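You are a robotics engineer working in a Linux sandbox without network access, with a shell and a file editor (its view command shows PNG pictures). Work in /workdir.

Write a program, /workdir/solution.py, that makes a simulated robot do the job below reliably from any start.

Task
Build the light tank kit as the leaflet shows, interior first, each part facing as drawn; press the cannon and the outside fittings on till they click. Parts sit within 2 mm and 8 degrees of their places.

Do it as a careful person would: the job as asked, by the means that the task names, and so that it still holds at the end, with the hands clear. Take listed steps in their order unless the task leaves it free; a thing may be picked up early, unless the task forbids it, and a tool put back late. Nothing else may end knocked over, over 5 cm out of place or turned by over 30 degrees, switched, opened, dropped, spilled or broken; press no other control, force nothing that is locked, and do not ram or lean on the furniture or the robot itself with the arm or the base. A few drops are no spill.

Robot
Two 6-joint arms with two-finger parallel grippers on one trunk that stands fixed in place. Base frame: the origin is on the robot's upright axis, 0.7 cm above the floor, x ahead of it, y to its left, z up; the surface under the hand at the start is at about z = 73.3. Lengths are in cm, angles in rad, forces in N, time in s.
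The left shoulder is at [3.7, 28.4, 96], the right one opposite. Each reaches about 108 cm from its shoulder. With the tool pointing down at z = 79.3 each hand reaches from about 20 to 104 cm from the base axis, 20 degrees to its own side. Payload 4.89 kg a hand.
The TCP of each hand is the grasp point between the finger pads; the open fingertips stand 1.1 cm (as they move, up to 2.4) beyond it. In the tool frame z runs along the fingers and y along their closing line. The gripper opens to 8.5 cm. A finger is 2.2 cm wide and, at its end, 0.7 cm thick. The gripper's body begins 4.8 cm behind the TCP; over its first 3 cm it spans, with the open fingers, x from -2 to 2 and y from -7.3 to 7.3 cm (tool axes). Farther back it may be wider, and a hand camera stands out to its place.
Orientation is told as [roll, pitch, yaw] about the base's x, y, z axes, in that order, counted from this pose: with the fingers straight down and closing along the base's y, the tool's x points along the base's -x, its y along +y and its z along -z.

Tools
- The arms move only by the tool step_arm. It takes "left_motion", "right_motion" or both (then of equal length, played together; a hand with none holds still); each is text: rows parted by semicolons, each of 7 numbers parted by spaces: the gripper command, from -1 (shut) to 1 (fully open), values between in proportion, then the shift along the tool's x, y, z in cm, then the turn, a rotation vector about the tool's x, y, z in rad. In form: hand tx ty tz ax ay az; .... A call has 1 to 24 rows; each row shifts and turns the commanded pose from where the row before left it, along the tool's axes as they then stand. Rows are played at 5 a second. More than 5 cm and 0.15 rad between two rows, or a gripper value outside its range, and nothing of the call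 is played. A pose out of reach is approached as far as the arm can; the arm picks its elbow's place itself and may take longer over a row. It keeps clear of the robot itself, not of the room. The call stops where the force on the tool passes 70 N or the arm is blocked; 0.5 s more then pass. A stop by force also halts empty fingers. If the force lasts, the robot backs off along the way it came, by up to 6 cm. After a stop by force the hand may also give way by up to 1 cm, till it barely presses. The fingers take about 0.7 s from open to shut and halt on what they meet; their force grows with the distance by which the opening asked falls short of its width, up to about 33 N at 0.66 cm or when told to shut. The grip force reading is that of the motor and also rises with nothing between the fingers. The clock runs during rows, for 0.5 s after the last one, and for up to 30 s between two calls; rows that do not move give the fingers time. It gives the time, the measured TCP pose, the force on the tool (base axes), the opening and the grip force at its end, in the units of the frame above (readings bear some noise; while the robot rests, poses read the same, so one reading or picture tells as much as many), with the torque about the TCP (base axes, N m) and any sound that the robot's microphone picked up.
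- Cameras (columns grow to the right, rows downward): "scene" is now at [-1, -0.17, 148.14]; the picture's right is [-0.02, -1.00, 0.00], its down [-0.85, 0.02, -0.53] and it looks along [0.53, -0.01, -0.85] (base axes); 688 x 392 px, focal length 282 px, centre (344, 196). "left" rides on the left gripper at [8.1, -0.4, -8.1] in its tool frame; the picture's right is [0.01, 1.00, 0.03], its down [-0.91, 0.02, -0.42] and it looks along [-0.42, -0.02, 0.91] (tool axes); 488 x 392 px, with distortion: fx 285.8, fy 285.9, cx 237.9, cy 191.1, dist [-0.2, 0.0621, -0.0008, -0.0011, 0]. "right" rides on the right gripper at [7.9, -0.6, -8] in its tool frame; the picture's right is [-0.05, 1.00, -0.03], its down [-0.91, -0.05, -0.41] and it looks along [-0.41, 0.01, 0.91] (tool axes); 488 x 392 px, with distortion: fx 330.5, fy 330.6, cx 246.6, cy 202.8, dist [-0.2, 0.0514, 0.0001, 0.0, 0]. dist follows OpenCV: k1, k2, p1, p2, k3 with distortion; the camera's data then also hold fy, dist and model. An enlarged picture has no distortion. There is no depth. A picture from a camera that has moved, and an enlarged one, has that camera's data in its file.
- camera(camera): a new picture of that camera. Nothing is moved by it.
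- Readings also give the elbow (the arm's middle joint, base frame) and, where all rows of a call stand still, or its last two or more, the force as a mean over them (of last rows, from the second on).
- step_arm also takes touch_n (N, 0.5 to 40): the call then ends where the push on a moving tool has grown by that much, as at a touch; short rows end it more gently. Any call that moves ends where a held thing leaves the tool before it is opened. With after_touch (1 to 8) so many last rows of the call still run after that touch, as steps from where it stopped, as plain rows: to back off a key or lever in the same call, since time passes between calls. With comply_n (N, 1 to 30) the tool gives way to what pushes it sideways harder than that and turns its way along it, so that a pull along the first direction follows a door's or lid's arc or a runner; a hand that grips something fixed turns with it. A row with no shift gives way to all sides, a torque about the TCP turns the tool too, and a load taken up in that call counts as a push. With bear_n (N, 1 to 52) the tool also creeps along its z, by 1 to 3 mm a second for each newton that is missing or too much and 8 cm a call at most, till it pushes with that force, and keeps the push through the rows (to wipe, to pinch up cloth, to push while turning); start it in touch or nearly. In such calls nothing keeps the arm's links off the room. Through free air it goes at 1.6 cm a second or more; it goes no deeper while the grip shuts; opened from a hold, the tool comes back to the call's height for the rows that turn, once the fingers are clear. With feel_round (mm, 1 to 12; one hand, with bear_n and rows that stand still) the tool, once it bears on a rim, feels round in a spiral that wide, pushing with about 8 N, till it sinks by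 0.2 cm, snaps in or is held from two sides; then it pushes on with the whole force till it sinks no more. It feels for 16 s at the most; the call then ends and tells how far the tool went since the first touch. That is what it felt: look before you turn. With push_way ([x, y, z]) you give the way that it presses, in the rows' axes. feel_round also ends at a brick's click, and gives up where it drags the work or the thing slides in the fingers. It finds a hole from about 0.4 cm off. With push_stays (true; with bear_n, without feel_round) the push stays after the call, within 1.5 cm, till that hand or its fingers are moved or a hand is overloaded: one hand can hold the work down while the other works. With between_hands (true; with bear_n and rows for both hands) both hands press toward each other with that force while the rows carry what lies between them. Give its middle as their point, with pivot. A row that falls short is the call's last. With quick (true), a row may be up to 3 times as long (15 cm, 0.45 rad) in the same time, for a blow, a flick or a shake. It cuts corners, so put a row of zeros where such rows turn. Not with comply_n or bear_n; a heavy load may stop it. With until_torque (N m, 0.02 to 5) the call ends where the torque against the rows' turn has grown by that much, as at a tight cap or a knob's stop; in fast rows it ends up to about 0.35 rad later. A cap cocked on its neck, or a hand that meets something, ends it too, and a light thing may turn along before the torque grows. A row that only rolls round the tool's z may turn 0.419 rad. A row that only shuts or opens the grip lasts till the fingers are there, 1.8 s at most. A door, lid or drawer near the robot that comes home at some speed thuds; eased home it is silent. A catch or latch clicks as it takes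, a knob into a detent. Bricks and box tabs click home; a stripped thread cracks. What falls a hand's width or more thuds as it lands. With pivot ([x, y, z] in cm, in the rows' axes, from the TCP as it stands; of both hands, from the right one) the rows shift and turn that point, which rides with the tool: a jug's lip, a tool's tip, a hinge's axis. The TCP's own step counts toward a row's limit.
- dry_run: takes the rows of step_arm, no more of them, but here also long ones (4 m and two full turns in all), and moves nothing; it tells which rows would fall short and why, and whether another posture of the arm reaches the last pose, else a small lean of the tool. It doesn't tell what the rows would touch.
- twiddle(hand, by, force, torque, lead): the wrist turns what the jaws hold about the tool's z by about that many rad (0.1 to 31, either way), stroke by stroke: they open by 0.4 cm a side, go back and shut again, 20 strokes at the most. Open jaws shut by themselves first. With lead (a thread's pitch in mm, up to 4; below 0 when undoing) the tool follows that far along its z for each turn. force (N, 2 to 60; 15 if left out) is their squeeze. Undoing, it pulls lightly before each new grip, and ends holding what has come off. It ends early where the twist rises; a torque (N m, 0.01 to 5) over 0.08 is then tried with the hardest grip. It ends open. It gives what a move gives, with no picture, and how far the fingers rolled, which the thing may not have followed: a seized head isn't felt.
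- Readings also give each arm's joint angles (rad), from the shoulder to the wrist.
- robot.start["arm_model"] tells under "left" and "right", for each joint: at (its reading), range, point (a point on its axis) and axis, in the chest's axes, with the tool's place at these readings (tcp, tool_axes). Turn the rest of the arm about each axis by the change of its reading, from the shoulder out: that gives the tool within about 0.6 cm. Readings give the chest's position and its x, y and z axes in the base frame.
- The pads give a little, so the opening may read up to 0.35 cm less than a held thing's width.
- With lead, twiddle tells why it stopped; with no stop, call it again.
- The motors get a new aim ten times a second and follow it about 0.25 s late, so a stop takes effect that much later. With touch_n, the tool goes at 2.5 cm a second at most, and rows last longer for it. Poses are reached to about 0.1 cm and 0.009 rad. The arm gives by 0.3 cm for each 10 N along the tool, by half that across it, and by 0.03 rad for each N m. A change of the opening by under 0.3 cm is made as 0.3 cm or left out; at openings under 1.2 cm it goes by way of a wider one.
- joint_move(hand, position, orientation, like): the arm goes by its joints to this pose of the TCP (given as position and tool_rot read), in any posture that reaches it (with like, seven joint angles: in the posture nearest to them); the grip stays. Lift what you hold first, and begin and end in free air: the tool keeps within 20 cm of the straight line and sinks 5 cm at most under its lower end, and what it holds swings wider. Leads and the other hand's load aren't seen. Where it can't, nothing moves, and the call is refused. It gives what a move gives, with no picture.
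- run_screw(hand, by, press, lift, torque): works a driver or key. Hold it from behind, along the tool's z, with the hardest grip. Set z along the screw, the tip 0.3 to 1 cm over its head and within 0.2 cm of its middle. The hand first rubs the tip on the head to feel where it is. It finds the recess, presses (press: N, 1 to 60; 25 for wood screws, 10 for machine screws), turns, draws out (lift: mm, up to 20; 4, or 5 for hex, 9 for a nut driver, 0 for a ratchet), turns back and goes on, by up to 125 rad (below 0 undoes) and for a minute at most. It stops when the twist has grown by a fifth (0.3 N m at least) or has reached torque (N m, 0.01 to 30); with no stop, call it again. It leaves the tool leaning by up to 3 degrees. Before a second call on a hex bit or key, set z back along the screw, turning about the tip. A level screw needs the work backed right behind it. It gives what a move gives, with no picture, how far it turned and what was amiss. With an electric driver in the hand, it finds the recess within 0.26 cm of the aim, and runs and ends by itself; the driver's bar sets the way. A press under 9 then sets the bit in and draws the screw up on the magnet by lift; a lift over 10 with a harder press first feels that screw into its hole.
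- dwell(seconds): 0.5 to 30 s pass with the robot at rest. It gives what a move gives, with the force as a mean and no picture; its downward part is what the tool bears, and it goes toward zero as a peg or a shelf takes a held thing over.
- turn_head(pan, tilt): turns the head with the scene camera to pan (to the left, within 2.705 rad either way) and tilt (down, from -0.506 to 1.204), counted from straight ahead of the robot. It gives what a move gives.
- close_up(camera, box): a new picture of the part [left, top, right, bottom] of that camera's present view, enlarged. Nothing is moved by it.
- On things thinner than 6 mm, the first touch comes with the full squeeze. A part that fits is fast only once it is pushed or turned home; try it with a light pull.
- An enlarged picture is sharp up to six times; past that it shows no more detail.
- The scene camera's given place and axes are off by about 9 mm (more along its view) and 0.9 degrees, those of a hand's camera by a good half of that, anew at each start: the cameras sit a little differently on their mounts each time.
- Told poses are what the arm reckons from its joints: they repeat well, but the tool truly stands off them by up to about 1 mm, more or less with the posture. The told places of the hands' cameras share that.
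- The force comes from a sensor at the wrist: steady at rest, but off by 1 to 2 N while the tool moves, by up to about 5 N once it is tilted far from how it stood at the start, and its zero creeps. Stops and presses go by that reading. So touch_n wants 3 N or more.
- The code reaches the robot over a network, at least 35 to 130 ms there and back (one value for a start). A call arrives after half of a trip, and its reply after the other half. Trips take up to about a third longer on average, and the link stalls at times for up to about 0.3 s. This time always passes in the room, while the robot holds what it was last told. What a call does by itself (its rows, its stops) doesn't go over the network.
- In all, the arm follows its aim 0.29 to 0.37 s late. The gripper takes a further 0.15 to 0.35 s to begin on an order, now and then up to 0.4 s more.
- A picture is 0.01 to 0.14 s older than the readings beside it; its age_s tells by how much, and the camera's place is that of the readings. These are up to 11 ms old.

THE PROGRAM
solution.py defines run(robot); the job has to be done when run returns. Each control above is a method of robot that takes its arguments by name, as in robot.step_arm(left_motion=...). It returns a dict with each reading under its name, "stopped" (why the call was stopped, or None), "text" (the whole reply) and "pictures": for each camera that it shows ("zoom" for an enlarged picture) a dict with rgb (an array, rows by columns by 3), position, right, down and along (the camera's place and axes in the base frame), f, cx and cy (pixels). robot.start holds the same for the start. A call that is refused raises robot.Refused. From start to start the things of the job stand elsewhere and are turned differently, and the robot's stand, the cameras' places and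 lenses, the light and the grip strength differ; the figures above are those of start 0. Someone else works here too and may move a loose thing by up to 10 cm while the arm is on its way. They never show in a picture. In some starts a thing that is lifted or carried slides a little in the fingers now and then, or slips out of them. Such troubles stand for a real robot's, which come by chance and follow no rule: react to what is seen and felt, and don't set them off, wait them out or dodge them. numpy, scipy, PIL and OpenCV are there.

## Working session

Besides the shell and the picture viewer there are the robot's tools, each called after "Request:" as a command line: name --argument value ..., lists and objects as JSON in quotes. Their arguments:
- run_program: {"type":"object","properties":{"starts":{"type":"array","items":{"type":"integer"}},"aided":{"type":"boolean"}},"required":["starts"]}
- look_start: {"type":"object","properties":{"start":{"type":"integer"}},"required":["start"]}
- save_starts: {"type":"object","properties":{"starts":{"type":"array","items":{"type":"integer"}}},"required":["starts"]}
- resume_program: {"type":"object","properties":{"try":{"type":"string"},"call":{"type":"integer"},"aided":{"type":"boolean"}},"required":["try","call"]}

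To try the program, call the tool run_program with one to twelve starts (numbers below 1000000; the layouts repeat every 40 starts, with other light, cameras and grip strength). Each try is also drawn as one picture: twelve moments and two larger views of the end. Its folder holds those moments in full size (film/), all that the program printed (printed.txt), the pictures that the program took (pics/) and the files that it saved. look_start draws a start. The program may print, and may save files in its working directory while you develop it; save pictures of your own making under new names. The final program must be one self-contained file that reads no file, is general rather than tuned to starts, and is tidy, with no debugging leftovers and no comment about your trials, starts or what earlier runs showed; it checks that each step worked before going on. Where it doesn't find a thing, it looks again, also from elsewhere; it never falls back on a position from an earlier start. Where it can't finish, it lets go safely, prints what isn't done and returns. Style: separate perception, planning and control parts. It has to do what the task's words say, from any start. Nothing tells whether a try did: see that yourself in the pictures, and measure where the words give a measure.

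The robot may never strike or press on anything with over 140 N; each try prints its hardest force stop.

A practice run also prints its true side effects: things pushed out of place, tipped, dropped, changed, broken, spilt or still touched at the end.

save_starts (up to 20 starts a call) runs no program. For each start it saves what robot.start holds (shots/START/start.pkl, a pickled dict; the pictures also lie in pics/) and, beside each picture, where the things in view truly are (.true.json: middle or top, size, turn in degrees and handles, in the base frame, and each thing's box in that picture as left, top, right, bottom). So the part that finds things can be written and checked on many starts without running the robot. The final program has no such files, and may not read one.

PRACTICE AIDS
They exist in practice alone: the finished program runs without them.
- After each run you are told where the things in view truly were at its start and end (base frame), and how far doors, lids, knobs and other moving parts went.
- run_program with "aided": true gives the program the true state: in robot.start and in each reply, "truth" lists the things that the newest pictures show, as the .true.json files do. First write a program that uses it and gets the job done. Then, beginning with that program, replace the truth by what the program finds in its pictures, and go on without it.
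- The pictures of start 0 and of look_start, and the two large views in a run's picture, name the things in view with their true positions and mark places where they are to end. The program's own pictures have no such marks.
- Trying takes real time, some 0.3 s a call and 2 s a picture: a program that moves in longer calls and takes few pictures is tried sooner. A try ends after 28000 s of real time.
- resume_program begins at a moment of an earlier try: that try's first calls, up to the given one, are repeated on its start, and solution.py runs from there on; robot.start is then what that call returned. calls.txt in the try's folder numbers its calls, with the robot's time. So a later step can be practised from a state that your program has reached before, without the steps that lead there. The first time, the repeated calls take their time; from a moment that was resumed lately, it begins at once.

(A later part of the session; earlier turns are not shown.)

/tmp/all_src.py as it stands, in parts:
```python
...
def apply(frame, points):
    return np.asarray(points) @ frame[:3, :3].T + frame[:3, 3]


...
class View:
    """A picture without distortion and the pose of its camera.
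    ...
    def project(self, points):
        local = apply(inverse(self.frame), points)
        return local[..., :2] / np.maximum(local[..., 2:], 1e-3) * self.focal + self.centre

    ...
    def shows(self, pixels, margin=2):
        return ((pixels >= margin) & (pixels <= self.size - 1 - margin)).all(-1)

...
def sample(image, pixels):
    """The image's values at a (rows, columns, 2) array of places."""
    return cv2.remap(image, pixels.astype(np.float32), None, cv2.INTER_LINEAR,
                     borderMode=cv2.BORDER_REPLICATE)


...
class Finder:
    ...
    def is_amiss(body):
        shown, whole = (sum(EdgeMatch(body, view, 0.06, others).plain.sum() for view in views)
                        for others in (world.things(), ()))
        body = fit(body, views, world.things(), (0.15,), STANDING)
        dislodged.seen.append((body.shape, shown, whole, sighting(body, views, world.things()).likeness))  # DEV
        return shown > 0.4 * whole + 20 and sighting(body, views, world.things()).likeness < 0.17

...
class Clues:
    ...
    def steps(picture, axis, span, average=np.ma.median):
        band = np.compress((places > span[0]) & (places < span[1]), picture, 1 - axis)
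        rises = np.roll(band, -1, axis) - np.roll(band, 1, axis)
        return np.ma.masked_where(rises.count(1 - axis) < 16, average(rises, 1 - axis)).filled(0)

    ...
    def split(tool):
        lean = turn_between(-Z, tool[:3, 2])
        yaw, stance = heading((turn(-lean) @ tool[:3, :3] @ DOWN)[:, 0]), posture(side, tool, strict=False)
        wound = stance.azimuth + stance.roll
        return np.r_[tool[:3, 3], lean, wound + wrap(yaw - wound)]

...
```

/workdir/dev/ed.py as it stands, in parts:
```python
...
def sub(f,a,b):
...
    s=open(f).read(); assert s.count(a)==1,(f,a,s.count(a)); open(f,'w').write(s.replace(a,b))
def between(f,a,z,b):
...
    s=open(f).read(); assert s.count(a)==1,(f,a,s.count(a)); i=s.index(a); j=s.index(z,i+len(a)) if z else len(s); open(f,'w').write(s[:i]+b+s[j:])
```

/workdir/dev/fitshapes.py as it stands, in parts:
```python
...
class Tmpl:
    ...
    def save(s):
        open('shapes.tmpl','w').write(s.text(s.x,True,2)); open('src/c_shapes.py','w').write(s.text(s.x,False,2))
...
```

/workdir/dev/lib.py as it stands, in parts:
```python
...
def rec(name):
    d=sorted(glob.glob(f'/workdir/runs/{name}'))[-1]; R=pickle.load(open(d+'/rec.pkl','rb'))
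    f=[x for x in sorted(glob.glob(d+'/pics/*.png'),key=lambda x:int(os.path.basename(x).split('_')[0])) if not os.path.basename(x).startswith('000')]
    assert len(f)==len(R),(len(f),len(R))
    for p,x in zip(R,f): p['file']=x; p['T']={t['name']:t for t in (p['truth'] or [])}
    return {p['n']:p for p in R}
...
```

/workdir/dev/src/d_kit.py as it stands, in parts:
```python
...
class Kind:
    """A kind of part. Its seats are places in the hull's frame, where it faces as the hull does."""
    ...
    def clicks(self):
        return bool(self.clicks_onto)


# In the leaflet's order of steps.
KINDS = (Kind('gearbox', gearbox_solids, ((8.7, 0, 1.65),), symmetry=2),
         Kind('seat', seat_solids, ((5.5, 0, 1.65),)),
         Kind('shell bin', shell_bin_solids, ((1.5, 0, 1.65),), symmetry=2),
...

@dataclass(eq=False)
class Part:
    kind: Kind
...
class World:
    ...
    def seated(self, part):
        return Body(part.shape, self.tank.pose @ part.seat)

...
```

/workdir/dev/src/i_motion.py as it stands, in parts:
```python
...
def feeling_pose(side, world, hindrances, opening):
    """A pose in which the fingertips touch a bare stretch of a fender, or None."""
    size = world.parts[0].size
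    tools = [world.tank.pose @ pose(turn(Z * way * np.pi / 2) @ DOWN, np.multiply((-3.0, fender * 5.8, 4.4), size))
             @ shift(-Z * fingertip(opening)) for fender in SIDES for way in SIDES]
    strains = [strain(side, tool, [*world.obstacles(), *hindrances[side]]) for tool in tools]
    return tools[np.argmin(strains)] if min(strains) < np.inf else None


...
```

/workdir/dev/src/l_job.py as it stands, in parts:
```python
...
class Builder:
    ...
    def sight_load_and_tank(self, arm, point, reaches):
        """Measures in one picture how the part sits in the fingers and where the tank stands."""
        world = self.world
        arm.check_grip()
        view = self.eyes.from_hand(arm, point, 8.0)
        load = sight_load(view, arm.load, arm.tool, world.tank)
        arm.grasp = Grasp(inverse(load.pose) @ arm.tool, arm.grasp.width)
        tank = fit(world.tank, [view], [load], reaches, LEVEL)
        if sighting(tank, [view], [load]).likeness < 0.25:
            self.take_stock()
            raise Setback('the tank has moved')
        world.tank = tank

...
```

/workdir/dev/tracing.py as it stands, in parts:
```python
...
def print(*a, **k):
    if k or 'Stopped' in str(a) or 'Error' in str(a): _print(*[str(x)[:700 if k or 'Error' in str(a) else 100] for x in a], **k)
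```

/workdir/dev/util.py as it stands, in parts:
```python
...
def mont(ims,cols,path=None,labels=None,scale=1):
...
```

```bash
cd /workdir/dev; cat ../runs/027_start*/trace.txt | grep REVIEW | python3 -c "
import sys,re,collections
d=collections.defaultdict(list)
for l in sys.stdin:
    for n,v in re.findall(r'([a-z][a-z ]*?) (\d\.\d\d);',l.split(']',2)[2]): d[n.strip()].append(float(v))
for k,v in d.items(): print(k,len(v),sorted(v)[:6],max(v))
"; grep -n "grille" ../runs/027_start32/trace.txt | head -n 1; python - <<'EOF'
import re
L=open('/workdir/runs/027_start32/trace.txt').read().splitlines()
i=[k for k,l in enumerate(L) if 'BUILT exhaust' in l][0]
for l in L[i:]:
    if re.search('tank 0|  pre |stopped in row',l) or not l.startswith('['): continue
    print(re.sub(r'seen1 .*?(grille deck [^;|]*).*',r'seen1 \1',l)[:190])
EOF
```

```text
gearbox 59 [0.28, 0.3, 0.3, 0.31, 0.31, 0.32] 0.53
seat 46 [0.14, 0.21, 0.24, 0.24, 0.25, 0.25] 0.55
shell bi 50 [0.35, 0.4, 0.4, 0.42, 0.42, 0.42] 0.56
engine 55 [0.41, 0.43, 0.46, 0.46, 0.47, 0.48] 0.67
radiator 43 [0.31, 0.36, 0.38, 0.39, 0.39, 0.41] 0.64
fuel cel 23 [0.48, 0.48, 0.49, 0.49, 0.5, 0.51] 0.72
nose dec 103 [0.46, 0.46, 0.46, 0.46, 0.46, 0.46] 0.82
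turret d 24 [0.71, 0.72, 0.72, 0.73, 0.73, 0.73] 0.81
exhaust 82 [0.6, 0.66, 0.67, 0.67, 0.67, 0.68] 0.77
grille d 68 [0.51, 0.62, 0.63, 0.63, 0.64, 0.64] 0.76
turret 64 [0.48, 0.49, 0.5, 0.51, 0.53, 0.54] 0.66
9:[ 205 p34]  seen1 turret deck 0.89; grille deck 0.85; exhaust deck 0.77; cannon 0.77; turret 0.72; nose deck 0.71; engine 0.75; crate 0.78; hatch 0.88; crate 0.75; fuel cell 0.72; seat 0.69; gearbox 0.67; radiator 0.64; drum 0.63; searchlight 0.62; shell bin 0.60; drum 0.52; cupola 0.52 | unseen []
[2402 p373] BUILT exhaust deck
[2412 p375]  REVIEW  [] engine 0.50; nose dec 0.75; turret d 0.73; exhaust  0.67;
[2419 p377]  seen2 grille deck 0.74 [ 47.3 -28.   76.5] t0; hatch 0.72 [ 49.  -37.2  76.1] t0 | unseen []
[2423 p377] CARRY grille deck right c3.9 t0/0 X z1.47 w5.41 f0.45 o1.1 SEAT
[2432 p378]   held 5.45 [-0.06 -0.    0.03] [0. 0. 0.]deg
[2441 p378] FORCED DROP
[2442 p378]   let go at [ 0.01 -0.04  4.17] [ 0.1 -0.1  0.2]deg 0.0
[2443 p378] SETBACK it has slipped from the fingers
[2469 p391]  seen1 cannon 0.77; turret 0.71; crate 0.79; hatch 0.88; crate 0.74; drum 0.63; searchlight 0.60; drum 0.53; cupola 0.48 | unseen ['grille deck']
[2488 p393]  seen2  | unseen ['grille deck']
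[2504 p395]  seen4  | unseen ['grille deck']
[2524 p395]  STRAY grille deck 0.70 (array([50.7, -3.7, 82. ]), array([0.15, 0.36, 0.92]))
[2549 p397]  seen2 grille deck 0.75 [50.7 -3.9 82. ] t23 | unseen []
[2559 p399]  REVIEW  [] nose dec 0.75; turret d 0.76; exhaust  0.68;
[2575 p399]  TOUCH grille deck ('left', array([50.71, -3.76, 85.94]), np.float64(0.0))
[2591 p399] DRAG grille deck left t0 [ 0.  0. -1.] [-1.41  1.41  0.  ]
[2625 p400]       left bear4   [49.42 -2.31 85.3 ] [-0.2, -0.4, 0.4] 0.0
[2640 p402]  seen2 grille deck 0.40 [49.  -3.  82.7] t31 | unseen []
[2656 p404]  seen4 grille deck 0.28 [49.6 -2.6 82.3] t30 | unseen []
[2673 p404]  STRAY grille deck 0.26 (array([50.9, -3.5, 82.7]), array([-0.32, -0.26, -0.91]))
[2713 p417]  seen1 cannon 0.79; turret 0.71; crate 0.79; hatch 0.89; crate 0.73; drum 0.64; searchlight 0.60; drum 0.52; cupola 0.48 | unseen ['grille deck']
[2745 p430]  seen1 cannon 0.77; turret 0.71; crate 0.79; hatch 0.88; crate 0.74; drum 0.63; searchlight 0.61; cupola 0.54; drum 0.51 | unseen ['grille deck']
[2763 p432]  seen2  | unseen ['grille deck']
[2773 p432]  STRAY grille deck 0.55 (array([50.9, -3.7, 82.1]), array([0.14, 0.33, 0.93]))
[2784 p434]  seen2 grille deck 0.69 [50.8 -3.6 82. ] t21 | unseen []
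[2790 p436]  REVIEW  [] nose dec 0.76; turret d 0.77; exhaust  0.69;
[2803 p436]  TOUCH grille deck ('left', array([50.82, -3.51, 85.9 ]), np.float64(0.0))
[2813 p436] DRAG grille deck left t0 [ 0.  0. -1.] [-1.85  0.77  0.  ]
[2844 p437]       left bear4   [49.08 -2.74 85.43] [1.8, -0.9, 3.6] 0.0
[2859 p439]  seen2 grille deck 0.38 [49.9 -3.3 82.1] t20 | unseen []
[2876 p441]  seen4 grille deck 0.22 [48.9 -2.9 82.1] t20 | unseen []
[2894 p441]  STRAY grille deck 0.61 (array([50.7, -3.8, 82.1]), array([0.13, 0.34, 0.93]))
[2917 p443]  REVIEW  [] nose dec 0.76; turret d 0.77; exhaust  0.67;
[2930 p443]  TOUCH grille deck ('left', array([50.73, -3.69, 85.96]), np.float64(0.0))
[2947 p443] DRAG grille deck left t0 [ 0.  0. -1.] [-1.85  0.77  0.  ]
[2980 p444]       left bear4   [48.9  -2.86 85.49] [1.7, -1.1, 4.8] 0.0
[2991 p446]  seen2 grille deck 0.27 [48.8 -3.  82. ] t21 | unseen []
[3007 p448]  seen4 grille deck 0.31 [49.6 -3.3 82. ] t21 | unseen []
[3025 p448]  STRAY grille deck 0.65 (array([50.8, -3.6, 82. ]), array([0.14, 0.34, 0.93]))
[3046 p450]  REVIEW  [] nose dec 0.77; turret d 0.73; exhaust  0.69;
[3060 p450]  TOUCH grille deck ('left', array([50.81, -3.51, 85.92]), np.float64(0.0))
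[3069 p450] DRAG grille deck left t0 [ 0.  0. -1.] [-1.85  0.77  0.  ]
[3101 p451]       left bear4   [49.07 -2.79 85.44] [2.6, -0.4, 5.0] 0.0
[3116 p453]  seen2 grille deck 0.26 [49.2 -3.2 82.3] t19 | unseen []
[3132 p455]  seen4 grille deck 0.34 [49.7 -3.1 82.1] t19 | unseen []
[3150 p455]  STRAY grille deck 0.24 (array([50.9, -3.5, 83. ]), array([-0.36, -0.24, -0.9 ]))
[3172 p457]  REVIEW  [] nose dec 0.71; turret d 0.76; exhaust  0.70;
[3179 p457] CARRY grille deck left c8.7 t48/45 X z2.09 w5.41 f0.00 o1.1 MOVE [51.39 23.85 76.47]
[3200 p458] SETBACK the fingers did not get hold of it
[3229 p471]  seen1 cannon 0.78; turret 0.71; crate 0.79; hatch 0.89; crate 0.74; drum 0.63; searchlight 0.62; drum 0.53; cupola 0.48 | unseen ['grille deck']
[3249 p473]  seen2 grille deck 0.42 [50.  -3.2 81.8] t18 | unseen []
[3259 p475]  seen4 grille deck 0.37 [49.8 -3.1 82. ] t19 | unseen []
[3281 p475]  STRAY grille deck 0.66 (array([51. , -3.5, 82. ]), array([0.11, 0.3 , 0.95]))
[3306 p477]  REVIEW  [] nose dec 0.67; turret d 0.73; exhaust  0.74;
[3320 p477]  TOUCH grille deck ('left', array([51.03, -3.4 , 85.84]), np.float64(0.0))
[3325 p477] DRAG grille deck left t0 [ 0.  0. -1.] [-1.85  0.77  0.  ]
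[3357 p478]       left bear4   [49.11 -2.65 85.4 ] [1.6, -0.2, 4.3] 0.0
[3372 p480]  seen2 grille deck 0.22 [48.7 -2.7 82. ] t19 | unseen []
[3388 p482]  seen4  | unseen ['grille deck']
[3409 p482]  STRAY grille deck 0.67 (array([50.9, -3.5, 81.9]), array([0.12, 0.33, 0.93]))
[3434 p484]  REVIEW  [] nose dec 0.75; turret d 0.77; exhaust  0.70;
[3449 p484]  TOUCH grille deck ('left', array([50.91, -3.42, 85.8 ]), np.float64(0.0))
[3459 p484] DRAG grille deck left t0 [ 0.  0. -1.] [-1.85  0.77  0.  ]
[3459 p484] Traceback (most recent call last):
[3459 p484] END
```

```bash
cd /workdir/dev; sed -n 1,30p lib.py | cut -c1-200; sed -n 53,80p lib.py | cut -c1-220; cat t32.py | cut -c1-220; python - <<'EOF'
from lib import *
R=rec('027_start32')
mont([cv2.imread(R[n]['file'])[...,::-1] for n in (396,397,398,399,400,402)],3) if False else None
ims=[cv2.resize(cv2.imread(R[n]['file']),(488,392)) for n in (396,397,398,400)]
cv2.imwrite('v/a.png',np.vstack([np.hstack(ims[:2]),np.hstack(ims[2:])]))
EOF
```

```text
import re,sys
from util import *
def source(*pre): return ''.join(open(f).read() for f in sorted(glob.glob('/workdir/dev/src/*.py')) if not pre or os.path.basename(f)[0] in pre)
open('/tmp/all_src.py','w').write(source())
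exec(compile(source(),'/tmp/all_src.py','exec'))
SCALES=np.load('/workdir/dev/scales.npy')*1.004
np.set_printoptions(suppress=True,precision=3,linewidth=170)
def draw(view,bodies,others=(),g=.7,k=1):
    im=np.ascontiguousarray(gam(view.rgb,g))
    if k!=1: im=cv2.resize(im,None,fx=k,fy=k,interpolation=cv2.INTER_CUBIC)
    for b in bodies:
        m=EdgeMatch(b,view,0.06,[o for o in others if o is not b],gap=4)
        for p,f in zip(m.pixels,m.found()):
            cv2.circle(im,tuple(np.round(((p+.5)*k-.5)*16).astype(int)),14,(0,255,0) if f>.5 else (255,0,255),-1,cv2.LINE_AA,4)
    return im
def truepose(t,shape): 
    R=turn(Z*np.radians(t['yaw'])); return pose(R,np.array(t['centre'])-R@shape.middle)
NAMES={'hull':'tank lower hull','gearbox':'model gearbox','seat':'model seat','shell_bin':'shell bin','engine':'model engine','radiator':'model radiator','fuel_cell':'model fuel cell','nose_deck':'tan
MOS=(0,1,2,5,8,9,15,17,22,26,27,39)
def mosaic(st):
    L=loadrun(f'008_start{st}')['log']; w=[p for p in L if p['tag']=='wide'][0]; H,W=w['rgb'].shape[:2]
    big=cv2.resize(w['rgb'],None,fx=5,fy=5,interpolation=cv2.INTER_CUBIC); f,cx,cy=w['f']*5,w['cx']*5,w['cy']*5
    ref=big.copy()
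    for p in L:
        if p['tag']!='tile': continue
        k=f/p['f']; M=np.array([[k,0,cx-.5-k*(p['cx']-.5)],[0,k,cy-.5-k*(p['cy']-.5)]])
        im=cv2.warpAffine(p['rgb'],M,(5*W,5*H),flags=cv2.INTER_CUBIC,borderMode=cv2.BORDER_REPLICATE); m=cv2.warpAffine(np.ones(p['rgb'].shape[:2],np.uint8),M,(5*W,5*H),flags=cv2.INTER_NEAREST)>0
        big[m]=np.clip(im[m]*(ref[m].mean(0)/im[m].mean(0)),0,255)
    return dict(w,rgb=big,f=f,cx=cx,cy=cy),w,L[0]
TN={'gearbox':'model gearbox','seat':'model seat','shell bin':'shell bin','engine':'model engine','radiator':'model radiator','fuel cell':'model fuel cell','nose deck':'tank nose deck','turret deck':'
def recview(p):
    s=p['state']; c=p['cam']; A=s['arms']
    bl=arm_bodies(c,*A[c][:2])[:1] if c in A else [TRUNK]+[b for k in A for b in arm_bodies(k,*A[k][:2])]
    return View(dict(p['pic'],rgb=np.array(Image.open(p['file']).convert('RGB'))),s['errors'].get(c),bl,s['greens'].get(c))
def recworld(p):
    d=p['state']; bx=lambda q: Body(Shape([block('rust',*zip(q[0],q[1]))]),q[2])
    W=World(bx(d['t']),bx(d['b']),Body(Shape(leaflet_solids()),d['l']),Body(Shape(hull_solids()).scaled(d['size']),d['h']),parts=kit_parts(d['size']))
    for part,(po,bi) in zip(W.parts,d['parts']):
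        if bi: W.build_in(part)
        elif po is not None: part.body=Body(part.shape,po)
    return W
from lib import *
import time
R=rec(sys.argv[1]); W=recworld(R[int(sys.argv[2])]); other={'left':'right','right':'left'}
p=next(p for p in W.parts if not p.built_in); b0=p.body
for k in range(4):
    rest={k:resting_pose(k,W,p.body.middle) for k in OUTWARD}; H={k:arm_bodies(other[k],rest[other[k]],8.5) for k in OUTWARD}
    t=time.time(); c=next_move(p,W,H); print('%.1fs'%(time.time()-t),end=' ')
    if not c: print('none'); break
    if isinstance(c,Drag): print('drag',c.side,c.tool[:3,2],c.way); p.body=p.body.moved(shift(c.way)); continue
    print(c.part.kind.name,c.side,c.cost,c.seats,c.goal.middle)
    if c.seats: break
    c.part.body=c.goal; c.part.moves+=1
im=np.full((700,900,3),255,np.uint8); f=lambda q: np.int32(np.column_stack([450-6*q[:,1],850-6*q[:,0]]))
for b in [W.table,W.board,b0,*W.things()]: cv2.polylines(im,[cv2.convexHull(f(b.points))],True,(255,0,0) if b is p.body else (0,0,255) if b is b0 else (0,0,0))
Image.fromarray(im[100:700,60:840]).save('v/a.png')
```

View /workdir/dev/v/a.png

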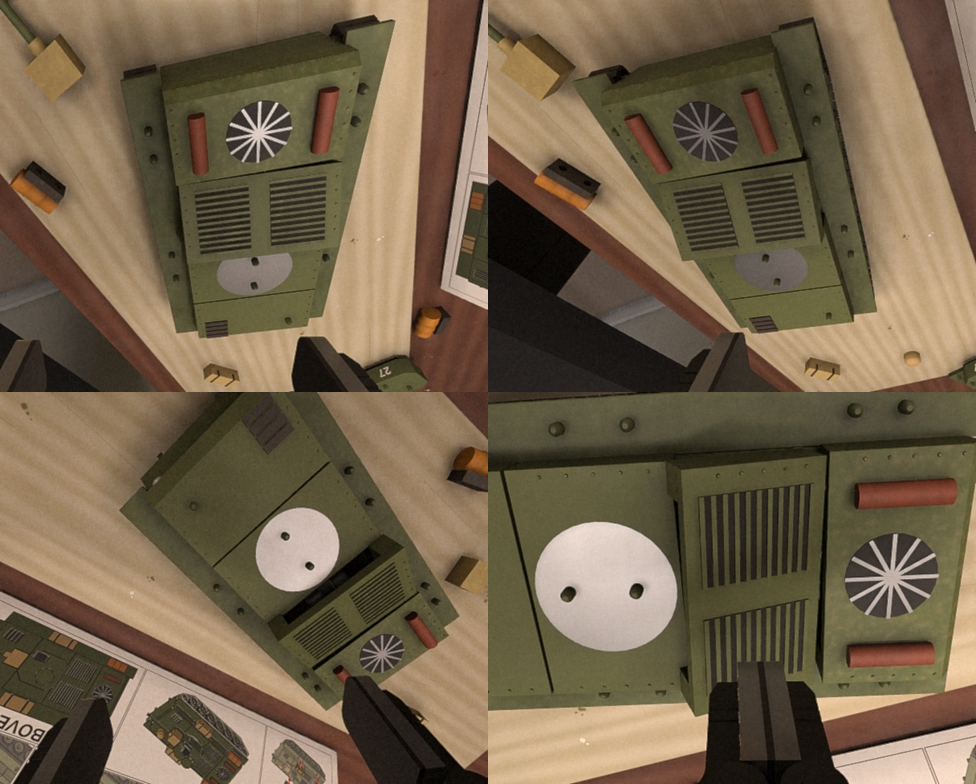

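```bash
cd /workdir/dev; cat src/f_fitting.py src/g_finding.py
```

```text
# ======================================================================================
# Perception: fitting shapes to the edges in pictures
# ======================================================================================

def camera_frame(picture):
    """The camera pose that a picture's data tell."""
    u, _, vt = np.linalg.svd(np.column_stack([picture['right'], picture['down'], picture['along']]))
    return pose(u @ vt, picture['position'])


class View:
    """A picture without distortion and the pose of its camera.

    Blockers are bodies of the robot that may stand in the picture; green is the tint that the
    kit's green has for this camera, if known.
    """

    def __init__(self, picture, mount_error=None, blockers=(), green=None):
        self.told = camera_frame(picture)
        self.frame = self.told if mount_error is None else self.told @ mount_error
        self.focal = picture['f']
        self.centre = np.array([picture['cx'], picture['cy']]) - 0.5
        self.rgb = np.asarray(picture['rgb'], np.float32)
        self.size = np.array(self.rgb.shape[1::-1])
        self.tones = cv2.GaussianBlur(self.rgb, (0, 0), 0.9)
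        self.grain = max(np.median(np.linalg.norm(np.diff(self.tones[::4], axis=1), axis=2)), 0.5)
        self.blockers, self.green = list(blockers), green

    @property
    def eye(self):
        return self.frame[:3, 3]

    def project(self, points):
        local = apply(inverse(self.frame), points)
        return local[..., :2] / np.maximum(local[..., 2:], 1e-3) * self.focal + self.centre

    def rays(self, pixels):
        flat = (np.asarray(pixels, float) - self.centre) / self.focal
        return unit(np.concatenate([flat, np.ones_like(flat[..., :1])], -1)) @ self.frame[:3, :3].T

    def on_level(self, pixels, level):
        """Where the pixels' rays meet a level plane."""
        rays = self.rays(pixels)
        return self.eye + rays * (level - self.eye[2]) / np.minimum(rays[..., 2:], -1e-3)

    def shows(self, pixels, margin=2):
        return ((pixels >= margin) & (pixels <= self.size - 1 - margin)).all(-1)

    def pixels_per_cm(self, point):
        return self.focal / max(apply(inverse(self.frame), point)[2], 1.0)

    def hidden(self, points, others):
        result = np.zeros(len(points), bool)
        for other in (*others, *self.blockers):
            result |= other.hides(self.eye, points)
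        return result


def sample(image, pixels):
    """The image's values at a (rows, columns, 2) array of places."""
    return cv2.remap(image, pixels.astype(np.float32), None, cv2.INTER_LINEAR,
                     borderMode=cv2.BORDER_REPLICATE)


class EdgeMatch:
    """The picture's edges that run beside a body's edges, within some reach (cm).

    For each of the body's edge points it holds a few offsets (pixels) with their strengths,
    and the gradient of the offset by the point's place.
    """

    CHOICES = 5

    def __init__(self, body, view, reach, others=(), gap=6):
        self.scale = view.pixels_per_cm(body.middle)
        eye = apply(inverse(body.pose), view.eye)
        points, tangents, plain = body.shape.outline(
            eye, gap / self.scale, 1.5 / self.scale, lambda p: view.shows(view.project(apply(body.pose, p)), 4))
        points, tangents = apply(body.pose, points), tangents @ body.pose[:3, :3].T
        keep = ~view.hidden(points, others)
        self.points, self.plain = points[keep], plain[keep]
        self.pixels = view.project(self.points)
        along = unit(view.project(self.points + 0.01 * tangents[keep]) - self.pixels)
        self.normals = along[:, ::-1] * [1, -1]
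        local = apply(inverse(view.frame), self.points)
        depthwise = -(self.normals * local[:, :2]).sum(1) / local[:, 2]
        self.gradients = (np.column_stack([self.normals, depthwise]) * view.focal
                          / local[:, 2:]) @ view.frame[:3, :3].T
        self.reach = max(reach * self.scale, 3.0)
        self.offsets = self.strengths = np.zeros((0, self.CHOICES))
        if len(self.points):
            self._scan(view, along)

    def _scan(self, view, along):
        steps = np.arange(-np.ceil(self.reach) - 2, np.ceil(self.reach) + 3)
        line = self.pixels[:, None] + steps[:, None] * self.normals[:, None]
        before, middle, after = (sample(view.tones, line + k * along[:, None]) for k in (-2, 0, 2))
        mean = (before + middle + after) / 3
        rise = np.linalg.norm(mean[:, 2:] - mean[:, :-2], axis=2) / 2
        drift = np.linalg.norm(after - before, axis=2)[:, 2:-2] / 4
        left, peak, right = rise[:, :-2], rise[:, 1:-1], rise[:, 2:]
        clear = np.maximum(peak - 1.5 * drift - view.grain, 0)
        strength = clear / (clear + 2 * view.grain) * ((peak > left) & (peak >= right))
        offset = steps[2:-2] + 0.5 * (right - left) / np.maximum(2 * peak - left - right, 1e-6)
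        best = np.argsort(-strength * (2 * self.reach - np.abs(steps[2:-2])), axis=1)[:, :self.CHOICES]
        self.strengths = np.take_along_axis(strength, best, 1)
        self.offsets = np.take_along_axis(np.where(strength > 0, offset, 0), best, 1)

    def motion_slopes(self, pivot):
        """How the edge points move across their edges as the body turns about a pivot and shifts."""
        return np.hstack([np.cross(self.points - pivot, self.gradients), self.gradients])

    def found(self, within=0.025):
        """For each edge point, how surely the picture has an edge there (0 to 1)."""
        width = max(within * self.scale, 1.0)
        near = np.exp(-0.5 * (self.offsets / width) ** 2)
        return (np.minimum(self.strengths * 2.5, 1) * near).max(1, initial=0)


def solve_edges(matches, slopes, stiffness, rest):
    """The step of the parameters that lays the edges on the picture's.

    Each point is drawn to the nearby edges through a window that narrows; springs of the
    given stiffness draw the step toward rest.
    """
    slopes = np.vstack(slopes)
    offsets = np.vstack([m.offsets for m in matches])
    strengths = np.vstack([m.strengths for m in matches])
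    plain = np.concatenate([m.plain for m in matches])
    reach = np.concatenate([np.full(len(m.plain), m.reach) for m in matches])
    step = np.zeros(slopes.shape[1])
    for share in (0.5, 0.5, 0.4, 0.3, 0.25, 0.2, 0.2):
        window = np.maximum(share * reach, 0.9)
        weights = strengths * np.exp(-0.5 * ((offsets - (slopes @ step)[:, None]) / window[:, None]) ** 2)
        total = weights.sum(1) + 1e-9
        aims = (weights * offsets).sum(1) / total
        weighted = slopes.T * (plain * total / (total + 0.15) / window ** 2)
        step = np.linalg.solve(weighted @ slopes + stiffness, weighted @ aims + stiffness @ rest)
    return step


FREE = np.array([0.2, 0.2, 0.3, 1.0, 1.0, 0.5])
LEVEL = np.array([0.001, 0.001, 0.3, 1.0, 1.0, 0.5])
RESTING = np.array([0.02, 0.02, 0.3, 1.0, 1.0, 0.01])
LEANING = np.array([0.2, 0.2, 0.3, 1.0, 1.0, 0.01])
STANDING = np.array([0.002, 0.002, 0.03, 0.1, 0.1, 0.002])
LOOSE = np.array([0.01, 0.01, 0.3, 5.0, 5.0, 5.0])
HELD = np.array([0.002, 0.002, 0.01, 0.1, 0.1, 0.002])
SLIDING = np.array([0.002, 0.002, 0.01, 0.01, 0.1, 0.5])
FLAT = np.array([0.001, 0.001, 0.3, 3.0, 3.0, 0.01])


def fit(body, views, others=(), reaches=(0.5, 0.25, 0.1, 0.05), slack=FREE, gap=6, axes=np.eye(3)):
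    """The body moved onto its edges in the views; slack tells how freely it turns and shifts on the axes."""
    axes = np.kron(np.eye(2), axes)
    first, stiffness = body, axes @ np.diag(1 / np.square(slack)) @ axes.T
    for reach in reaches:
        matches = [EdgeMatch(body, view, reach, others, gap) for view in views]
        pivot = body.middle
        rest = np.r_[turn_vector(first.pose @ inverse(body.pose)), first.middle - pivot]
        step = solve_edges(matches, [m.motion_slopes(pivot) for m in matches], stiffness, rest)
        body = body.moved(shift(step[3:]) @ turned_about(pivot, step[:3]))
    return body


def edge_share(body, views, others=(), gap=6):
    """The share of the body's visible edges that the views show."""
    matches = [EdgeMatch(body, view, 0.06, others, gap) for view in views]
    return sum(m.found() @ m.plain for m in matches) / (sum(m.plain.sum() for m in matches) + 3)


def calibrate(sights):
    """The pose and size of a level body, and each camera's error on its mount.

    Sights are (camera, view, the body as fitted to that view alone), the best first.
    """
    cameras = sorted({camera for camera, _, _ in sights})
    matches = [EdgeMatch(body, view, 0.06) for _, view, body in sights]
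    weights = [unit(match.found() * match.plain) / match.scale for match in matches]

    def unpack(values):
        errors = {camera: pose(turn(e[:3]), e[3:]) for camera, e in zip(cameras, values[5:].reshape(-1, 6))}
        return pose(turn(Z * values[3]), values[:3]), values[4], errors

    def misfit(values):
        frame, size, errors = unpack(values)
        terms = [(values[5:].reshape(-1, 2, 3) / [[1.2], [70]]).ravel()]
        for (camera, view, body), match, weight in zip(sights, matches, weights):
            view.frame = view.told @ errors[camera]
            pixels = view.project(apply(frame, size * apply(inverse(body.pose), match.points)))
            offsets = weight * ((pixels - match.pixels) * match.normals).sum(1)
            terms.append(offsets / (1 + offsets @ offsets / 0.1 ** 2) ** 0.25)
        return np.concatenate(terms)

    first = np.r_[sights[0][2].pose[:3, 3], heading(sights[0][2].pose[:3, 0]), 1, np.zeros(6 * len(cameras))]
    return unpack(least_squares(misfit, first, ftol=1e-4).x)


# ======================================================================================
# Perception: finding things by their outlines and paints
# ======================================================================================

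def tints(rgb):
    red, green, blue = np.moveaxis(np.log(np.asarray(rgb) + 8.0), -1, 0)
    return np.stack([red - green, blue - green, green], -1)


def paint_likeness(view, colours, expected, upness=None):
    """How well colours fit the expected paints (0 to 1); upness is the z of their faces' normals."""
    shade = 0.45 if upness is None else np.clip(1 - upness, 0, 1.2)[:, None]
    spread = np.array([0.1, 0.13, 0.65 if upness is None else 0.5]) * (1.6 if view.green is None else 1)
    green = tints([100, 103, 68]) if view.green is None else view.green
    off = tints(colours) - green - expected - shade * np.array([0.05, -0.08, -0.75])
    vividness = np.linalg.norm(np.subtract(expected, PAINTS['grey'])[..., :2], axis=-1, keepdims=True)
    return 1 / (1 + (np.square(off / spread / np.maximum(2.6 * vividness, 1)).sum(-1) / 3) ** 2)


def surface_samples(body, view, others=(), count=16):
    """Colours, paints and upness at a grid of places where the view shows the body."""
    corners = np.clip(view.project(body.points), 0, view.size - 1)
    pixels = grid(*np.linspace(corners.min(0), corners.max(0), count).T).reshape(-1, 2)
    rays = view.rays(pixels)
    depth, solid, normal = body.cast(view.eye, rays)
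    keep = solid >= 0
    keep[keep] = ~view.hidden(view.eye + rays[keep] * depth[keep, None], others)
    paints = np.array(body.shape.paints)[solid[keep]]
    return sample(view.tones, pixels[None])[0, keep], paints, normal[keep] @ body.pose[2, :3]


def paint_share(body, views, others=()):
    """The share of the body's visible surface that has the right colour in the views."""
    likenesses = []
    for view in views:
        colours, paints, upness = surface_samples(body, view, others)
        expected = np.reshape([PAINTS[paint] for paint in paints], (-1, 3))
        likenesses.extend(paint_likeness(view, colours, expected, upness))
    return sum(likenesses) / (len(likenesses) + 2)


def green_of(body, views):
    """The tint of the body's green top faces in the views."""
    samples = [surface_samples(body, view, count=40) for view in views]
    return tints(np.median(np.vstack([colours[(paints == 'green') & (upness > 0.7)]
                                      for colours, paints, upness in samples]), axis=0))


Sighting = namedtuple('Sighting', 'likeness body')
NOTHING = Sighting(0.0, None)


def sighting(body, views, others=(), gap=4):
    return Sighting(edge_share(body, views, others, gap) * paint_share(body, views, others), body)


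def best(sightings):
    return max(sightings, key=lambda seen: seen.likeness, default=NOTHING)


def preferring(usual, unusual):
    """The usual one of two sightings, unless the other is plainly better."""
    return unusual if unusual.likeness > 1.12 * usual.likeness + 0.05 else usual


DIRECTIONS = 8    # in which edges are told apart


def edge_maps(picture):
    """For each direction across an edge, how surely a picture has such an edge near each pixel."""
    by_x, by_y = (cv2.Sobel(np.sqrt(picture + 8), -1, k, 1 - k, scale=1 / 8) for k in (0, 1))
    xx, yy, xy = (by_x * by_x).sum(2), (by_y * by_y).sum(2), (by_x * by_y).sum(2)
    rise = np.sqrt(np.hypot(xx - yy, 2 * xy))
    sharp = np.maximum(rise - 0.6 * cv2.blur(rise, (7, 7)) - np.median(rise), 0)
    strength, doubled = sharp / (sharp + 0.08), np.arctan2(2 * xy, xx - yy)
    for direction in np.arange(DIRECTIONS) * np.pi / DIRECTIONS:
        edges = strength * np.maximum(np.cos(doubled - np.float32(2 * direction)), 0) ** 2
        yield cv2.GaussianBlur(cv2.dilate(edges, np.ones((3, 3))), (0, 0), 1.0)


def paint_channels(shape):
    """For each of a shape's solids, which map tells of its paint; the edges' maps come first."""
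    return np.array([DIRECTIONS + list(PAINTS).index(paint) for paint in shape.paints])


class Patch:
    """A view laid flat on a level plane round a spot, as maps of its edges and paints.

    The patch's x points away from the camera; extent is how far from the spot it is searched.
    """

    MARGIN, FINE = 25, 3

    def __init__(self, view, spot, extent, step):
        self.view, self.step = view, step
        self.frame = pose(turn(Z * heading(spot - view.eye)), spot)
        self.eye = apply(inverse(self.frame), view.eye)
        self.half = np.ceil(np.divide(extent, step)).astype(int)
        self.places = apply(self.frame, grid(*(np.arange(-n, n + 1) * step for n in self.half)) @ [X, Y])
        self.open = np.ones(self.places.shape[:2], bool)
        counts = (2 * (self.half + self.MARGIN) + 1) * self.FINE
        flat = grid(*((np.arange(n) - n // 2) * step / self.FINE for n in counts))
        pixels = view.project(spot + flat @ self.frame[:3, :2].T)
        picture, inside = sample(view.tones, pixels), view.shows(pixels)
        coarse = (slice(self.FINE // 2, None, self.FINE),) * 2
        maps = [(edges * inside)[coarse] for edges in edge_maps(picture)]
        maps += [paint_likeness(view, picture[coarse], tint) * inside[coarse] for tint in PAINTS.values()]
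        self.windows = np.lib.stride_tricks.sliding_window_view(
            (255 * np.array(maps)).astype(np.uint8), 2 * self.half + 1, axis=(1, 2))

    def narrow(self, table, things):
        """Leaves those places open for the search that are on the table and show none of the things."""
        self.open &= table.is_near(self.places, np.array([0, 0, 20]))
        beyond = 2 * self.places[self.open] - self.view.eye
        self.open[self.open] = ~self.view.hidden(beyond, things)


class Finder:
    """Slides a shape's outlines, for each way in which it may lie, over patches."""

    def __init__(self, shape, rests, symmetry, step):
        count = int(np.ceil(max(3.5 * shape.radius / step, 20) / 2) * 2)
        headings = [turn(Z * 2 * np.pi * k / count) for k in range(count)]
        self.shape, self.step, self.stencils = shape, step, {}
        self.turns = [(rest, spin @ rotation) for rest, rotation in enumerate(rests)
                      for spin in headings[:count // symmetry if abs(rotation[2, 2]) > 0.99 else count]]

    def _stencil(self, rotation, eye):
        """Where, in a patch's maps, its edges and its paints are when its middle is at the spot."""
        def flat(points):
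            return (eye + (points - eye) * eye[2] / (eye[2] - points[:, 2:]))[:, :2]

        def cells(channels, places):
            return (channels, *np.clip(np.round(places.T / self.step).astype(int) + Patch.MARGIN, 0, 2 * Patch.MARGIN))

        body = Body(self.shape, pose(rotation, -rotation @ self.shape.middle))
        points, tangents, plain = self.shape.outline(apply(inverse(body.pose), eye), self.step, 0.6 * self.step)
        chosen = np.diff(np.floor(np.cumsum(plain ** 2)), prepend=0) > 0
        points, tangents = apply(body.pose, points[chosen]), tangents[chosen] @ rotation.T
        places = flat(points)
        across = heading((flat(points + 0.01 * tangents) - places).T) + np.pi / 2
        directions = np.round(across * DIRECTIONS / np.pi).astype(int) % DIRECTIONS
        spots = grid(*np.linspace(places.min(0), places.max(0), 10)[1:-1].T).reshape(-1, 2)
        solid = body.cast(eye, unit(spots @ [X, Y] - eye))[1]
        return cells(directions, places), cells(paint_channels(self.shape)[solid[solid >= 0]], spots[solid >= 0])

    def proposals(self, patch, count):
        """The likeliest places of the shape in the patch, roughly."""
        key = round(6 * patch.eye[0] / patch.eye[2]), round(3 * np.log(patch.eye[2]))
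        if key not in self.stencils:
            self.stencils[key] = [self._stencil(rotation, patch.eye) for _, rotation in self.turns]
        found = []
        for (rest, rotation), stencil in zip(self.turns, self.stencils[key]):
            edges, paints = (patch.windows[cells].sum(0, np.float32) / (255 * len(cells[0]) + 1) for cells in stencil)
            scores = edges * paints * patch.open
            place = (np.unravel_index(scores.argmax(), scores.shape) - patch.half) * self.step @ [X, Y]
            found.append((scores.max(), rest, rotation, place))
        chosen = []
        for score, rest, rotation, place in sorted(found, key=lambda item: -item[0]):
            if len(chosen) < count and not any(
                    rest == other[1] and np.trace(rotation @ other[2].T) > 2.5
                    and np.linalg.norm(place - other[3]) < 4 * self.step for other in chosen):
                chosen.append((score, rest, rotation, place))
        return [Sighting(score, Body(self.shape, patch.frame @ pose(rotation, place - rotation @ self.shape.middle)))
                for score, _, rotation, place in chosen]


PART_STEP = 1 / 3


@lru_cache
def part_finder(shape, symmetry):
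    return Finder(shape, resting_turns(shape, symmetry), symmetry, PART_STEP)


def slid_to(body, eye, level):
    """The body moved along the line of sight till its lowest point is at the level."""
    sight = body.middle - eye
    return body.moved(shift(sight * (level - body.bottom) / sight[2]))


def leanings(body, board):
    """The body tipped as it may be with one side on the board and the other on the table."""
    rims = board.shape.planes[0][np.abs(board.shape.planes[0][:, 2]) < 0.5]
    outward = board.pose[:3, :3] @ rims[np.argmax(rims @ inverse(board.pose) @ np.r_[body.middle, 1]), :3]
    slopes = BOARD_THICKNESS / np.ptp(body.points @ outward) / np.array([1.1, 0.7])
    return [body.moved(turned_about(body.middle, np.cross(Z, outward) * slope)) for slope in slopes]


def laid_down(body, view, world, others):
    """The best fit of a body that is slid along the line of sight onto the board or the table."""
    points = slid_to(body, view.eye, world.level - 0.4).points
    levels = set(world.ground(points + 0.5 * unit(points - points.mean(0))))
    tries = [(slid_to(body, view.eye, level), RESTING) for level in levels]
    if len(levels) > 1:
        tries += [(slid_to(tipped, view.eye, min(levels)), LEANING) for tipped in leanings(body, world.board)]
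    return best(part_sighting(fit(start, [view], others, (0.5, 0.3, 0.2, 0.12), slack, 5), [view], others)
                for start, slack in tries)


def stereo_sighting(body, views, world, others, reaches=(0.5, 0.25, 0.1, 0.05)):
    """A body fitted to several views. It is less likely the more it floats or is sunk into something."""
    likeness, body = free = part_sighting(fit(body, views, others, reaches), views, others)
    if likeness > 0.25 and 0.97 < body.pose[2, 2] < 0.9999:
        righted = body.moved(turned_about(body.middle, turn_between(body.pose[:3, 2], Z)))
        likeness, body = preferring(part_sighting(fit(righted, views, others, reaches[-3:], LEVEL), views, others), free)
    firm = Body(body.shape.firm, body.pose)
    unfooted = np.clip(0, *(gap(each.skeleton, [world.table, *others], 1.0) for each in (body, firm)))
    for level in (world.level, world.table.pose[2, 3]):
        if abs(level - body.bottom) < 0.3 and firm.bottom - body.bottom < 0.1:
            body = slid_to(body, np.mean([view.eye for view in views], axis=0), level)
    return Sighting(likeness / (1 + (unfooted / 0.42) ** 4), body)


def part_sighting(body, views, others):
    """A sighting that favours parts that stand upright, the more so the fewer the views."""
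    return Sighting(sighting(body, views, others).likeness * (1 - 0.15 / len(views) ** 2 * (not body.upright)), body)


def flips(body, symmetry):
    """The body turned about each of its axes to where it may look much the same."""
    return [Body(body.shape, body.pose @ turned_about(body.shape.firm.middle, axis * np.pi))
            for axis in (X, Y, Z / symmetry) if body]


def overlap(body, other):
    """Whether two bodies take up much of the same room."""
    return any((a.distance((b.skeleton + b.middle) / 2, 0.1) < 0).mean() > 0.3
               for a, b in ((body, other), (other, body)))


def clash(body, other, views):
    """Whether a body can't be where the views seem to show it, given the other one."""
    return other.is_near(body.middle, 15) and (overlap(body, other) or any(
        all(a.hides(view.eye, b.skeleton).mean() > 0.75 for view in views)
        for a, b in ((body, other), (other, body))))


def sight_parts(views, patches, parts, world):
    """Where the views show the given parts, as a dict of sightings; the plainest are taken first."""
    known = [world.board, world.tank, world.leaflet, *(p.body for p in world.parts if p.body and p not in parts)]
    found = {}
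    for least, count in ((0.62, 6), (0.42, 10), (0.2, 14)):
        sightings = []
        for patch in patches:
            patch.narrow(world.table, known[1:])
        for shape, kind in {part.shape: part.kind for part in parts if part not in found}.items():
            finder = part_finder(shape, kind.symmetry)
            rough = [(*seen, patch.view) for patch in patches if patch.open.any()
                     for seen in finder.proposals(patch, count)]
            rough = sorted(rough, key=lambda item: -item[0])[:count * len(kind.seats)]
            fitted = [laid_down(body, view, world, known) for score, body, view in rough if score > 0.12]
            if len(views) > 1:
                starts = [seen.body for seen in fitted if seen.likeness > 0.15]
                starts += [part.body for part in parts if part.shape is shape and part.body]
                fitted = [stereo_sighting(body, views, world, known) for body in starts]
                fitted += [stereo_sighting(body, views, world, known)
                           for body in flips(best(fitted).body, kind.symmetry)]
            sightings += fitted
        sight_parts.all = sightings if count == 6 else sight_parts.all + sightings  # DEV
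        for seen in sorted(sightings, key=lambda seen: -seen.likeness * seen.body.shape.radius ** 0.3):
            alike = [p for p in parts if p.shape is seen.body.shape and p not in found]
            part = min(alike, key=lambda p: not (p.body and p.body.is_near(seen.body.middle, 0.5)), default=None)
            if not part or seen.likeness < least or any(clash(seen.body, other, views) for other in known[1:]):
                continue
            if len(views) > 1 or seen.likeness > 0.5 or not any(seen.body.is_near(spot, 1) for spot in part.mirages):
                found[part] = seen
                known.append(seen.body)
    return found


def faced_by_rivets(part, views):
    """A deck's body, turned the way that its rivets show, and whether they show that plainly."""
    rivets = (grid(np.linspace(*part.kind.rivets, 5), (-4.42, 4.42)).reshape(-1, 1, 2) @ [X, Y] + 1.82 * Z) * part.size
    around = grid(np.linspace(-0.2, 0.2, 9), np.linspace(-0.08, 0.08, 3)).reshape(-1, 2) @ [X, Y]

    def contrast(body):
        pixels = [view.project(apply(body.pose, rivets + around)) for view in views]
        shades = np.array([tints(sample(view.tones, places))[..., 2].reshape(-1, 9, 3)
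                           for view, places in zip(views, pixels)])
        plain = np.linspace(shades[:, :, 0], shades[:, :, -1], 9, axis=2)
        return np.linalg.norm(np.median(shades - plain, axis=1))

    worse, better = sorted((part.body, Body(part.shape, part.body.pose @ pose(turn(Z * np.pi)))), key=contrast)
    return better, part.body.upright and contrast(better) > 2 * contrast(worse)


def still_there(body, view, others):
    """The body as one view shows it, if it stands where it stood; else None."""
    body = fit(body, [view], others, (0.25, 0.1, 0.05), STANDING)
    return body if sighting(body, [view], others).likeness > 0.2 else None


def sight_load(view, load, tool, tank):
    """A held part as the hand's camera shows it: as it was taken, or slid in the fingers."""
    expected = EdgeMatch(load, view, 0.06, [tank], 4).plain.sum()

    def fitted(motion, reaches, slack):
        body = fit(load.moved(motion), [view], [tank], reaches, slack, 4, tool[:3, :3])
        match = EdgeMatch(body, view, 0.06, [tank], 4)
        return Sighting(match.found() @ match.plain / (max(match.plain.sum(), expected) + 3), body)

    likeness, body = fitted(np.eye(4), (0.15, 0.08, 0.05), HELD)
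    firm = Sighting(likeness * np.exp(-4 * np.square((body.middle - load.middle) @ tool[:3, 0])), body)
    slides = [fitted(shift(-Z * drop), (0.3, 0.15, 0.08, 0.05), SLIDING) for drop in (-0.35, 0.3, 0.7, 1.1, 1.5)]
    slid = best(seen for seen in slides if not -0.17 < (seen.body.middle - load.middle)[2] < 0.25)
    sight_load.seen = [firm] + [slid] * (preferring(firm, slid) is slid)  # DEV
    return preferring(firm, slid).body


def sight_seated(view, part, world):
    """A part at or near its seat as one view shows it, or None; the tank's pose is brought up to date."""
    world.tank = fit(world.tank, [view], [world.seated(part)], (0.4, 0.2, 0.08), LEVEL)
    seated, askew = (sighting(fit(world.seated(part), [view], [world.tank], reaches, slack, 4), [view], [world.tank])
                     for reaches, slack in (((0.15, 0.08, 0.05), STANDING), ((0.6, 0.4, 0.2, 0.1, 0.05), FREE)))
    likeness, body = preferring(seated, askew)
    sight_seated.seen = seated, askew  # DEV
    return body if likeness > 0.2 else None


def dislodged(views, world):
    """The parts that only rest on their pegs, and that the views should show at their seats but don't."""
    def is_amiss(body):
        shown, whole = (sum(EdgeMatch(body, view, 0.06, others).plain.sum() for view in views)
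                        for others in (world.things(), ()))
        body = fit(body, views, world.things(), (0.15,), STANDING)
        dislodged.seen.append((body.shape, shown, whole, sighting(body, views, world.things()).likeness))  # DEV
        return shown > 0.4 * whole + 20 and sighting(body, views, world.things()).likeness < 0.17

    dislodged.seen = []  # DEV
    return [part for part in world.parts if part.built_in and not part.kind.clicks and is_amiss(world.seated(part))]


def sits(body, part, world):
    """Whether a body is within 2 mm and 8 degrees of a part's seat, in any turn that looks the same."""
    offs = [inverse(seated.pose) @ body.pose for seated in world.seatings(part)] if body else []
    return any(np.linalg.norm(off[:3, 3] * [1, 1, 0.7]) < 0.2 and np.linalg.norm(turn_vector(off)) < np.radians(8)
               for off in offs)
```

```bash
cd /workdir/dev; cat > e16.py <<'EOF'
from ed import *
sub('g','''"""The parts that only rest on their pegs, and that the views should show at their seats but don't."""''','''"""The outer parts that only rest on their pegs, and that the views should show at their seats but don't."""''')
sub('g',"likeness < 0.17\n","likeness < 0.2\n")
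sub('g','''    return [part for part in world.parts if part.built_in and not part.kind.clicks and is_amiss(world.seated(part))]''',
'''    resting = [part for part in world.parts if part.built_in and not (part.kind.clicks or part.kind.interior)]
    return [part for part in resting if is_amiss(world.seated(part))]''')
sub('d','''        return bool(self.clicks_onto)
''','''        return bool(self.clicks_onto)

    @property
    def interior(self):
        return self.seats[0][2] == FLOOR
''')
between('d',"# In the leaflet's order of steps.","@dataclass(eq=False)\nclass Part:",'''# The heights of the hull's floor and rim, of the decks' top and of the turret's roof.
FLOOR, RIM, DECKS, ROOF = 1.65, 4.4, 6.2, 8.9
# In the leaflet's order of steps.
KINDS = (Kind('gearbox', gearbox_solids, ((8.7, 0, FLOOR),), symmetry=2),
         Kind('seat', seat_solids, ((5.5, 0, FLOOR),)),
         Kind('shell bin', shell_bin_solids, ((1.5, 0, FLOOR),), symmetry=2),
         Kind('engine', engine_solids, ((-3.7, 0, FLOOR),), symmetry=2),
         Kind('radiator', radiator_solids, ((-7.3, 0, FLOOR),), symmetry=2),
         Kind('fuel cell', fuel_cell_solids, ((-9.3, 0, FLOOR),), symmetry=2),
         Kind('nose deck', nose_deck_solids, ((8.3, 0, RIM),)),
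         Kind('turret deck', turret_deck_solids, ((2.4, 0, RIM),), rivets=(-2.1, 1.7)),
         Kind('exhaust deck', exhaust_deck_solids, ((-8.55, 0, RIM),)),
         Kind('grille deck', grille_deck_solids, ((-3.2, 0, RIM),), rivets=(-1.8, 1.4)),
         Kind('turret', turret_solids, ((2.5, 0, DECKS),)),
         Kind('cannon', cannon_solids, ((6.5, 0, DECKS + 0.6),), clicks_onto='turret'),
         Kind('searchlight', searchlight_solids, ((3.65, -1.7, ROOF),), clicks_onto='turret'),
         Kind('cupola', cupola_solids, ((1.3, 0.9, ROOF),), symmetry=8, clicks_onto='turret'),
         Kind('hatch', hatch_solids, ((8.8, 2.9, DECKS),), symmetry=12, clicks_onto='nose deck'),
         Kind('crate', crate_solids, ((2.4, 5.8, RIM), (2.4, -5.8, RIM)), symmetry=2, clicks_onto='hull'),
         Kind('drum', drum_solids, ((-8.0, 5.8, RIM), (-8.0, -5.8, RIM)), symmetry=2, clicks_onto='hull'))


''')
sub('i',"fender * 5.8, 4.4)","fender * 5.8, RIM)")
EOF
cat ed.py | cut -c1-200; python e16.py; grep -n "class Part" -B4 src/d_kit.py; grep -n "def leaflet_solids" -A8 src/*.py | cut -c1-170; ls ../runs | awk -F_ '{print $1}' | uniq -c | tr '\n' ' '
```

```text
import glob
def sub(f,a,b):
    f=glob.glob(f'/workdir/dev/src/{f}_*.py')[0] if len(f)<3 else f
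    s=open(f).read(); assert s.count(a)==1,(f,a,s.count(a)); open(f,'w').write(s.replace(a,b))
def between(f,a,z,b):
    f=glob.glob(f'/workdir/dev/src/{f}_*.py')[0] if len(f)<3 else f
    s=open(f).read(); assert s.count(a)==1,(f,a,s.count(a)); i=s.index(a); j=s.index(z,i+len(a)) if z else len(s); open(f,'w').write(s[:i]+b+s[j:])
49-         Kind('drum', drum_solids, ((-8.0, 5.8, RIM), (-8.0, -5.8, RIM)), symmetry=2, clicks_onto='hull'))
50-
51-
52-@dataclass(eq=False)
53:class Part:
src/c_shapes.py:141:def leaflet_solids():
src/c_shapes.py-142-    return [wedge('paper', [(-12.6, 0), (12.6, 0), (0.1, 26.9), (-0.1, 26.9)], 21)]
src/c_shapes.py-143-
src/c_shapes.py-144-
      1 003       1 004       6 005       1 006       1 007      12 008       2 009       1 010       3 011       3 012       6 013       9 014       1 015       3 016       3 017       6 018       2 019       9 020       9 021       1 022       1 023       1 024       1 025       6 026       6 027 
```

```bash
cd /workdir/dev; cat > t48.py <<'EOF'
from lib import *
runs={}
for d in sorted(glob.glob('/workdir/runs/0[12]*_start*')):
    if os.path.exists(d+'/rec.pkl') and len(glob.glob(d+'/pics/*.png'))>60: runs[int(d.split('start')[1])]=os.path.basename(d)
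out={}
for st,name in sorted(runs.items()):
    try: R=rec(name)
    except Exception as e: print(name,'skip'); continue
    P=[p for p in R.values() if p['cam']=='scene' and p['state'] and p['state'].get('size')][:26]
    try: L=P[-1]['state']['l']
    except Exception: print(name,'no'); continue
    u,v=np.meshgrid(np.linspace(21.5,-21.5,430),np.linspace(1.02,-.02,300))
    pts=apply(L,np.stack([-12.6*(1-v),u,26.9*v],-1))
    im=np.zeros(u.shape+(3,),np.float32); res=np.zeros(u.shape)
    for p in P:
        V=View(dict(p['pic'],rgb=np.array(Image.open(p['file']).convert('RGB'))),P[-1]['state']['errors'].get('scene'))
        px=V.project(pts); m=V.shows(px)&(V.focal>res); im[m]=sample(V.rgb,px)[m]; res[m]=V.focal
    im=np.ascontiguousarray(im.astype(np.uint8)); cv2.putText(im,str(st),(2,20),0,.7,(255,0,0),2); out[st]=im
pickle.dump(out,open('/tmp/leaf.pkl','wb')); print(list(out))
ims=list(out.values())[:12]
Image.fromarray(np.vstack([np.hstack(ims[i:i+4]) for i in (0,4,8)])).save('v/a.png')
EOF
python t48.py
```

```text
[0, 1, 2, 3, 4, 5, 6, 7, 8, 9, 10, 11, 12, 13, 14, 15, 16, 17, 18, 19, 20, 21, 22, 23, 24, 25, 26, 27, 28, 29, 30, 31, 32, 33, 34, 35, 36, 37, 38, 39]
```

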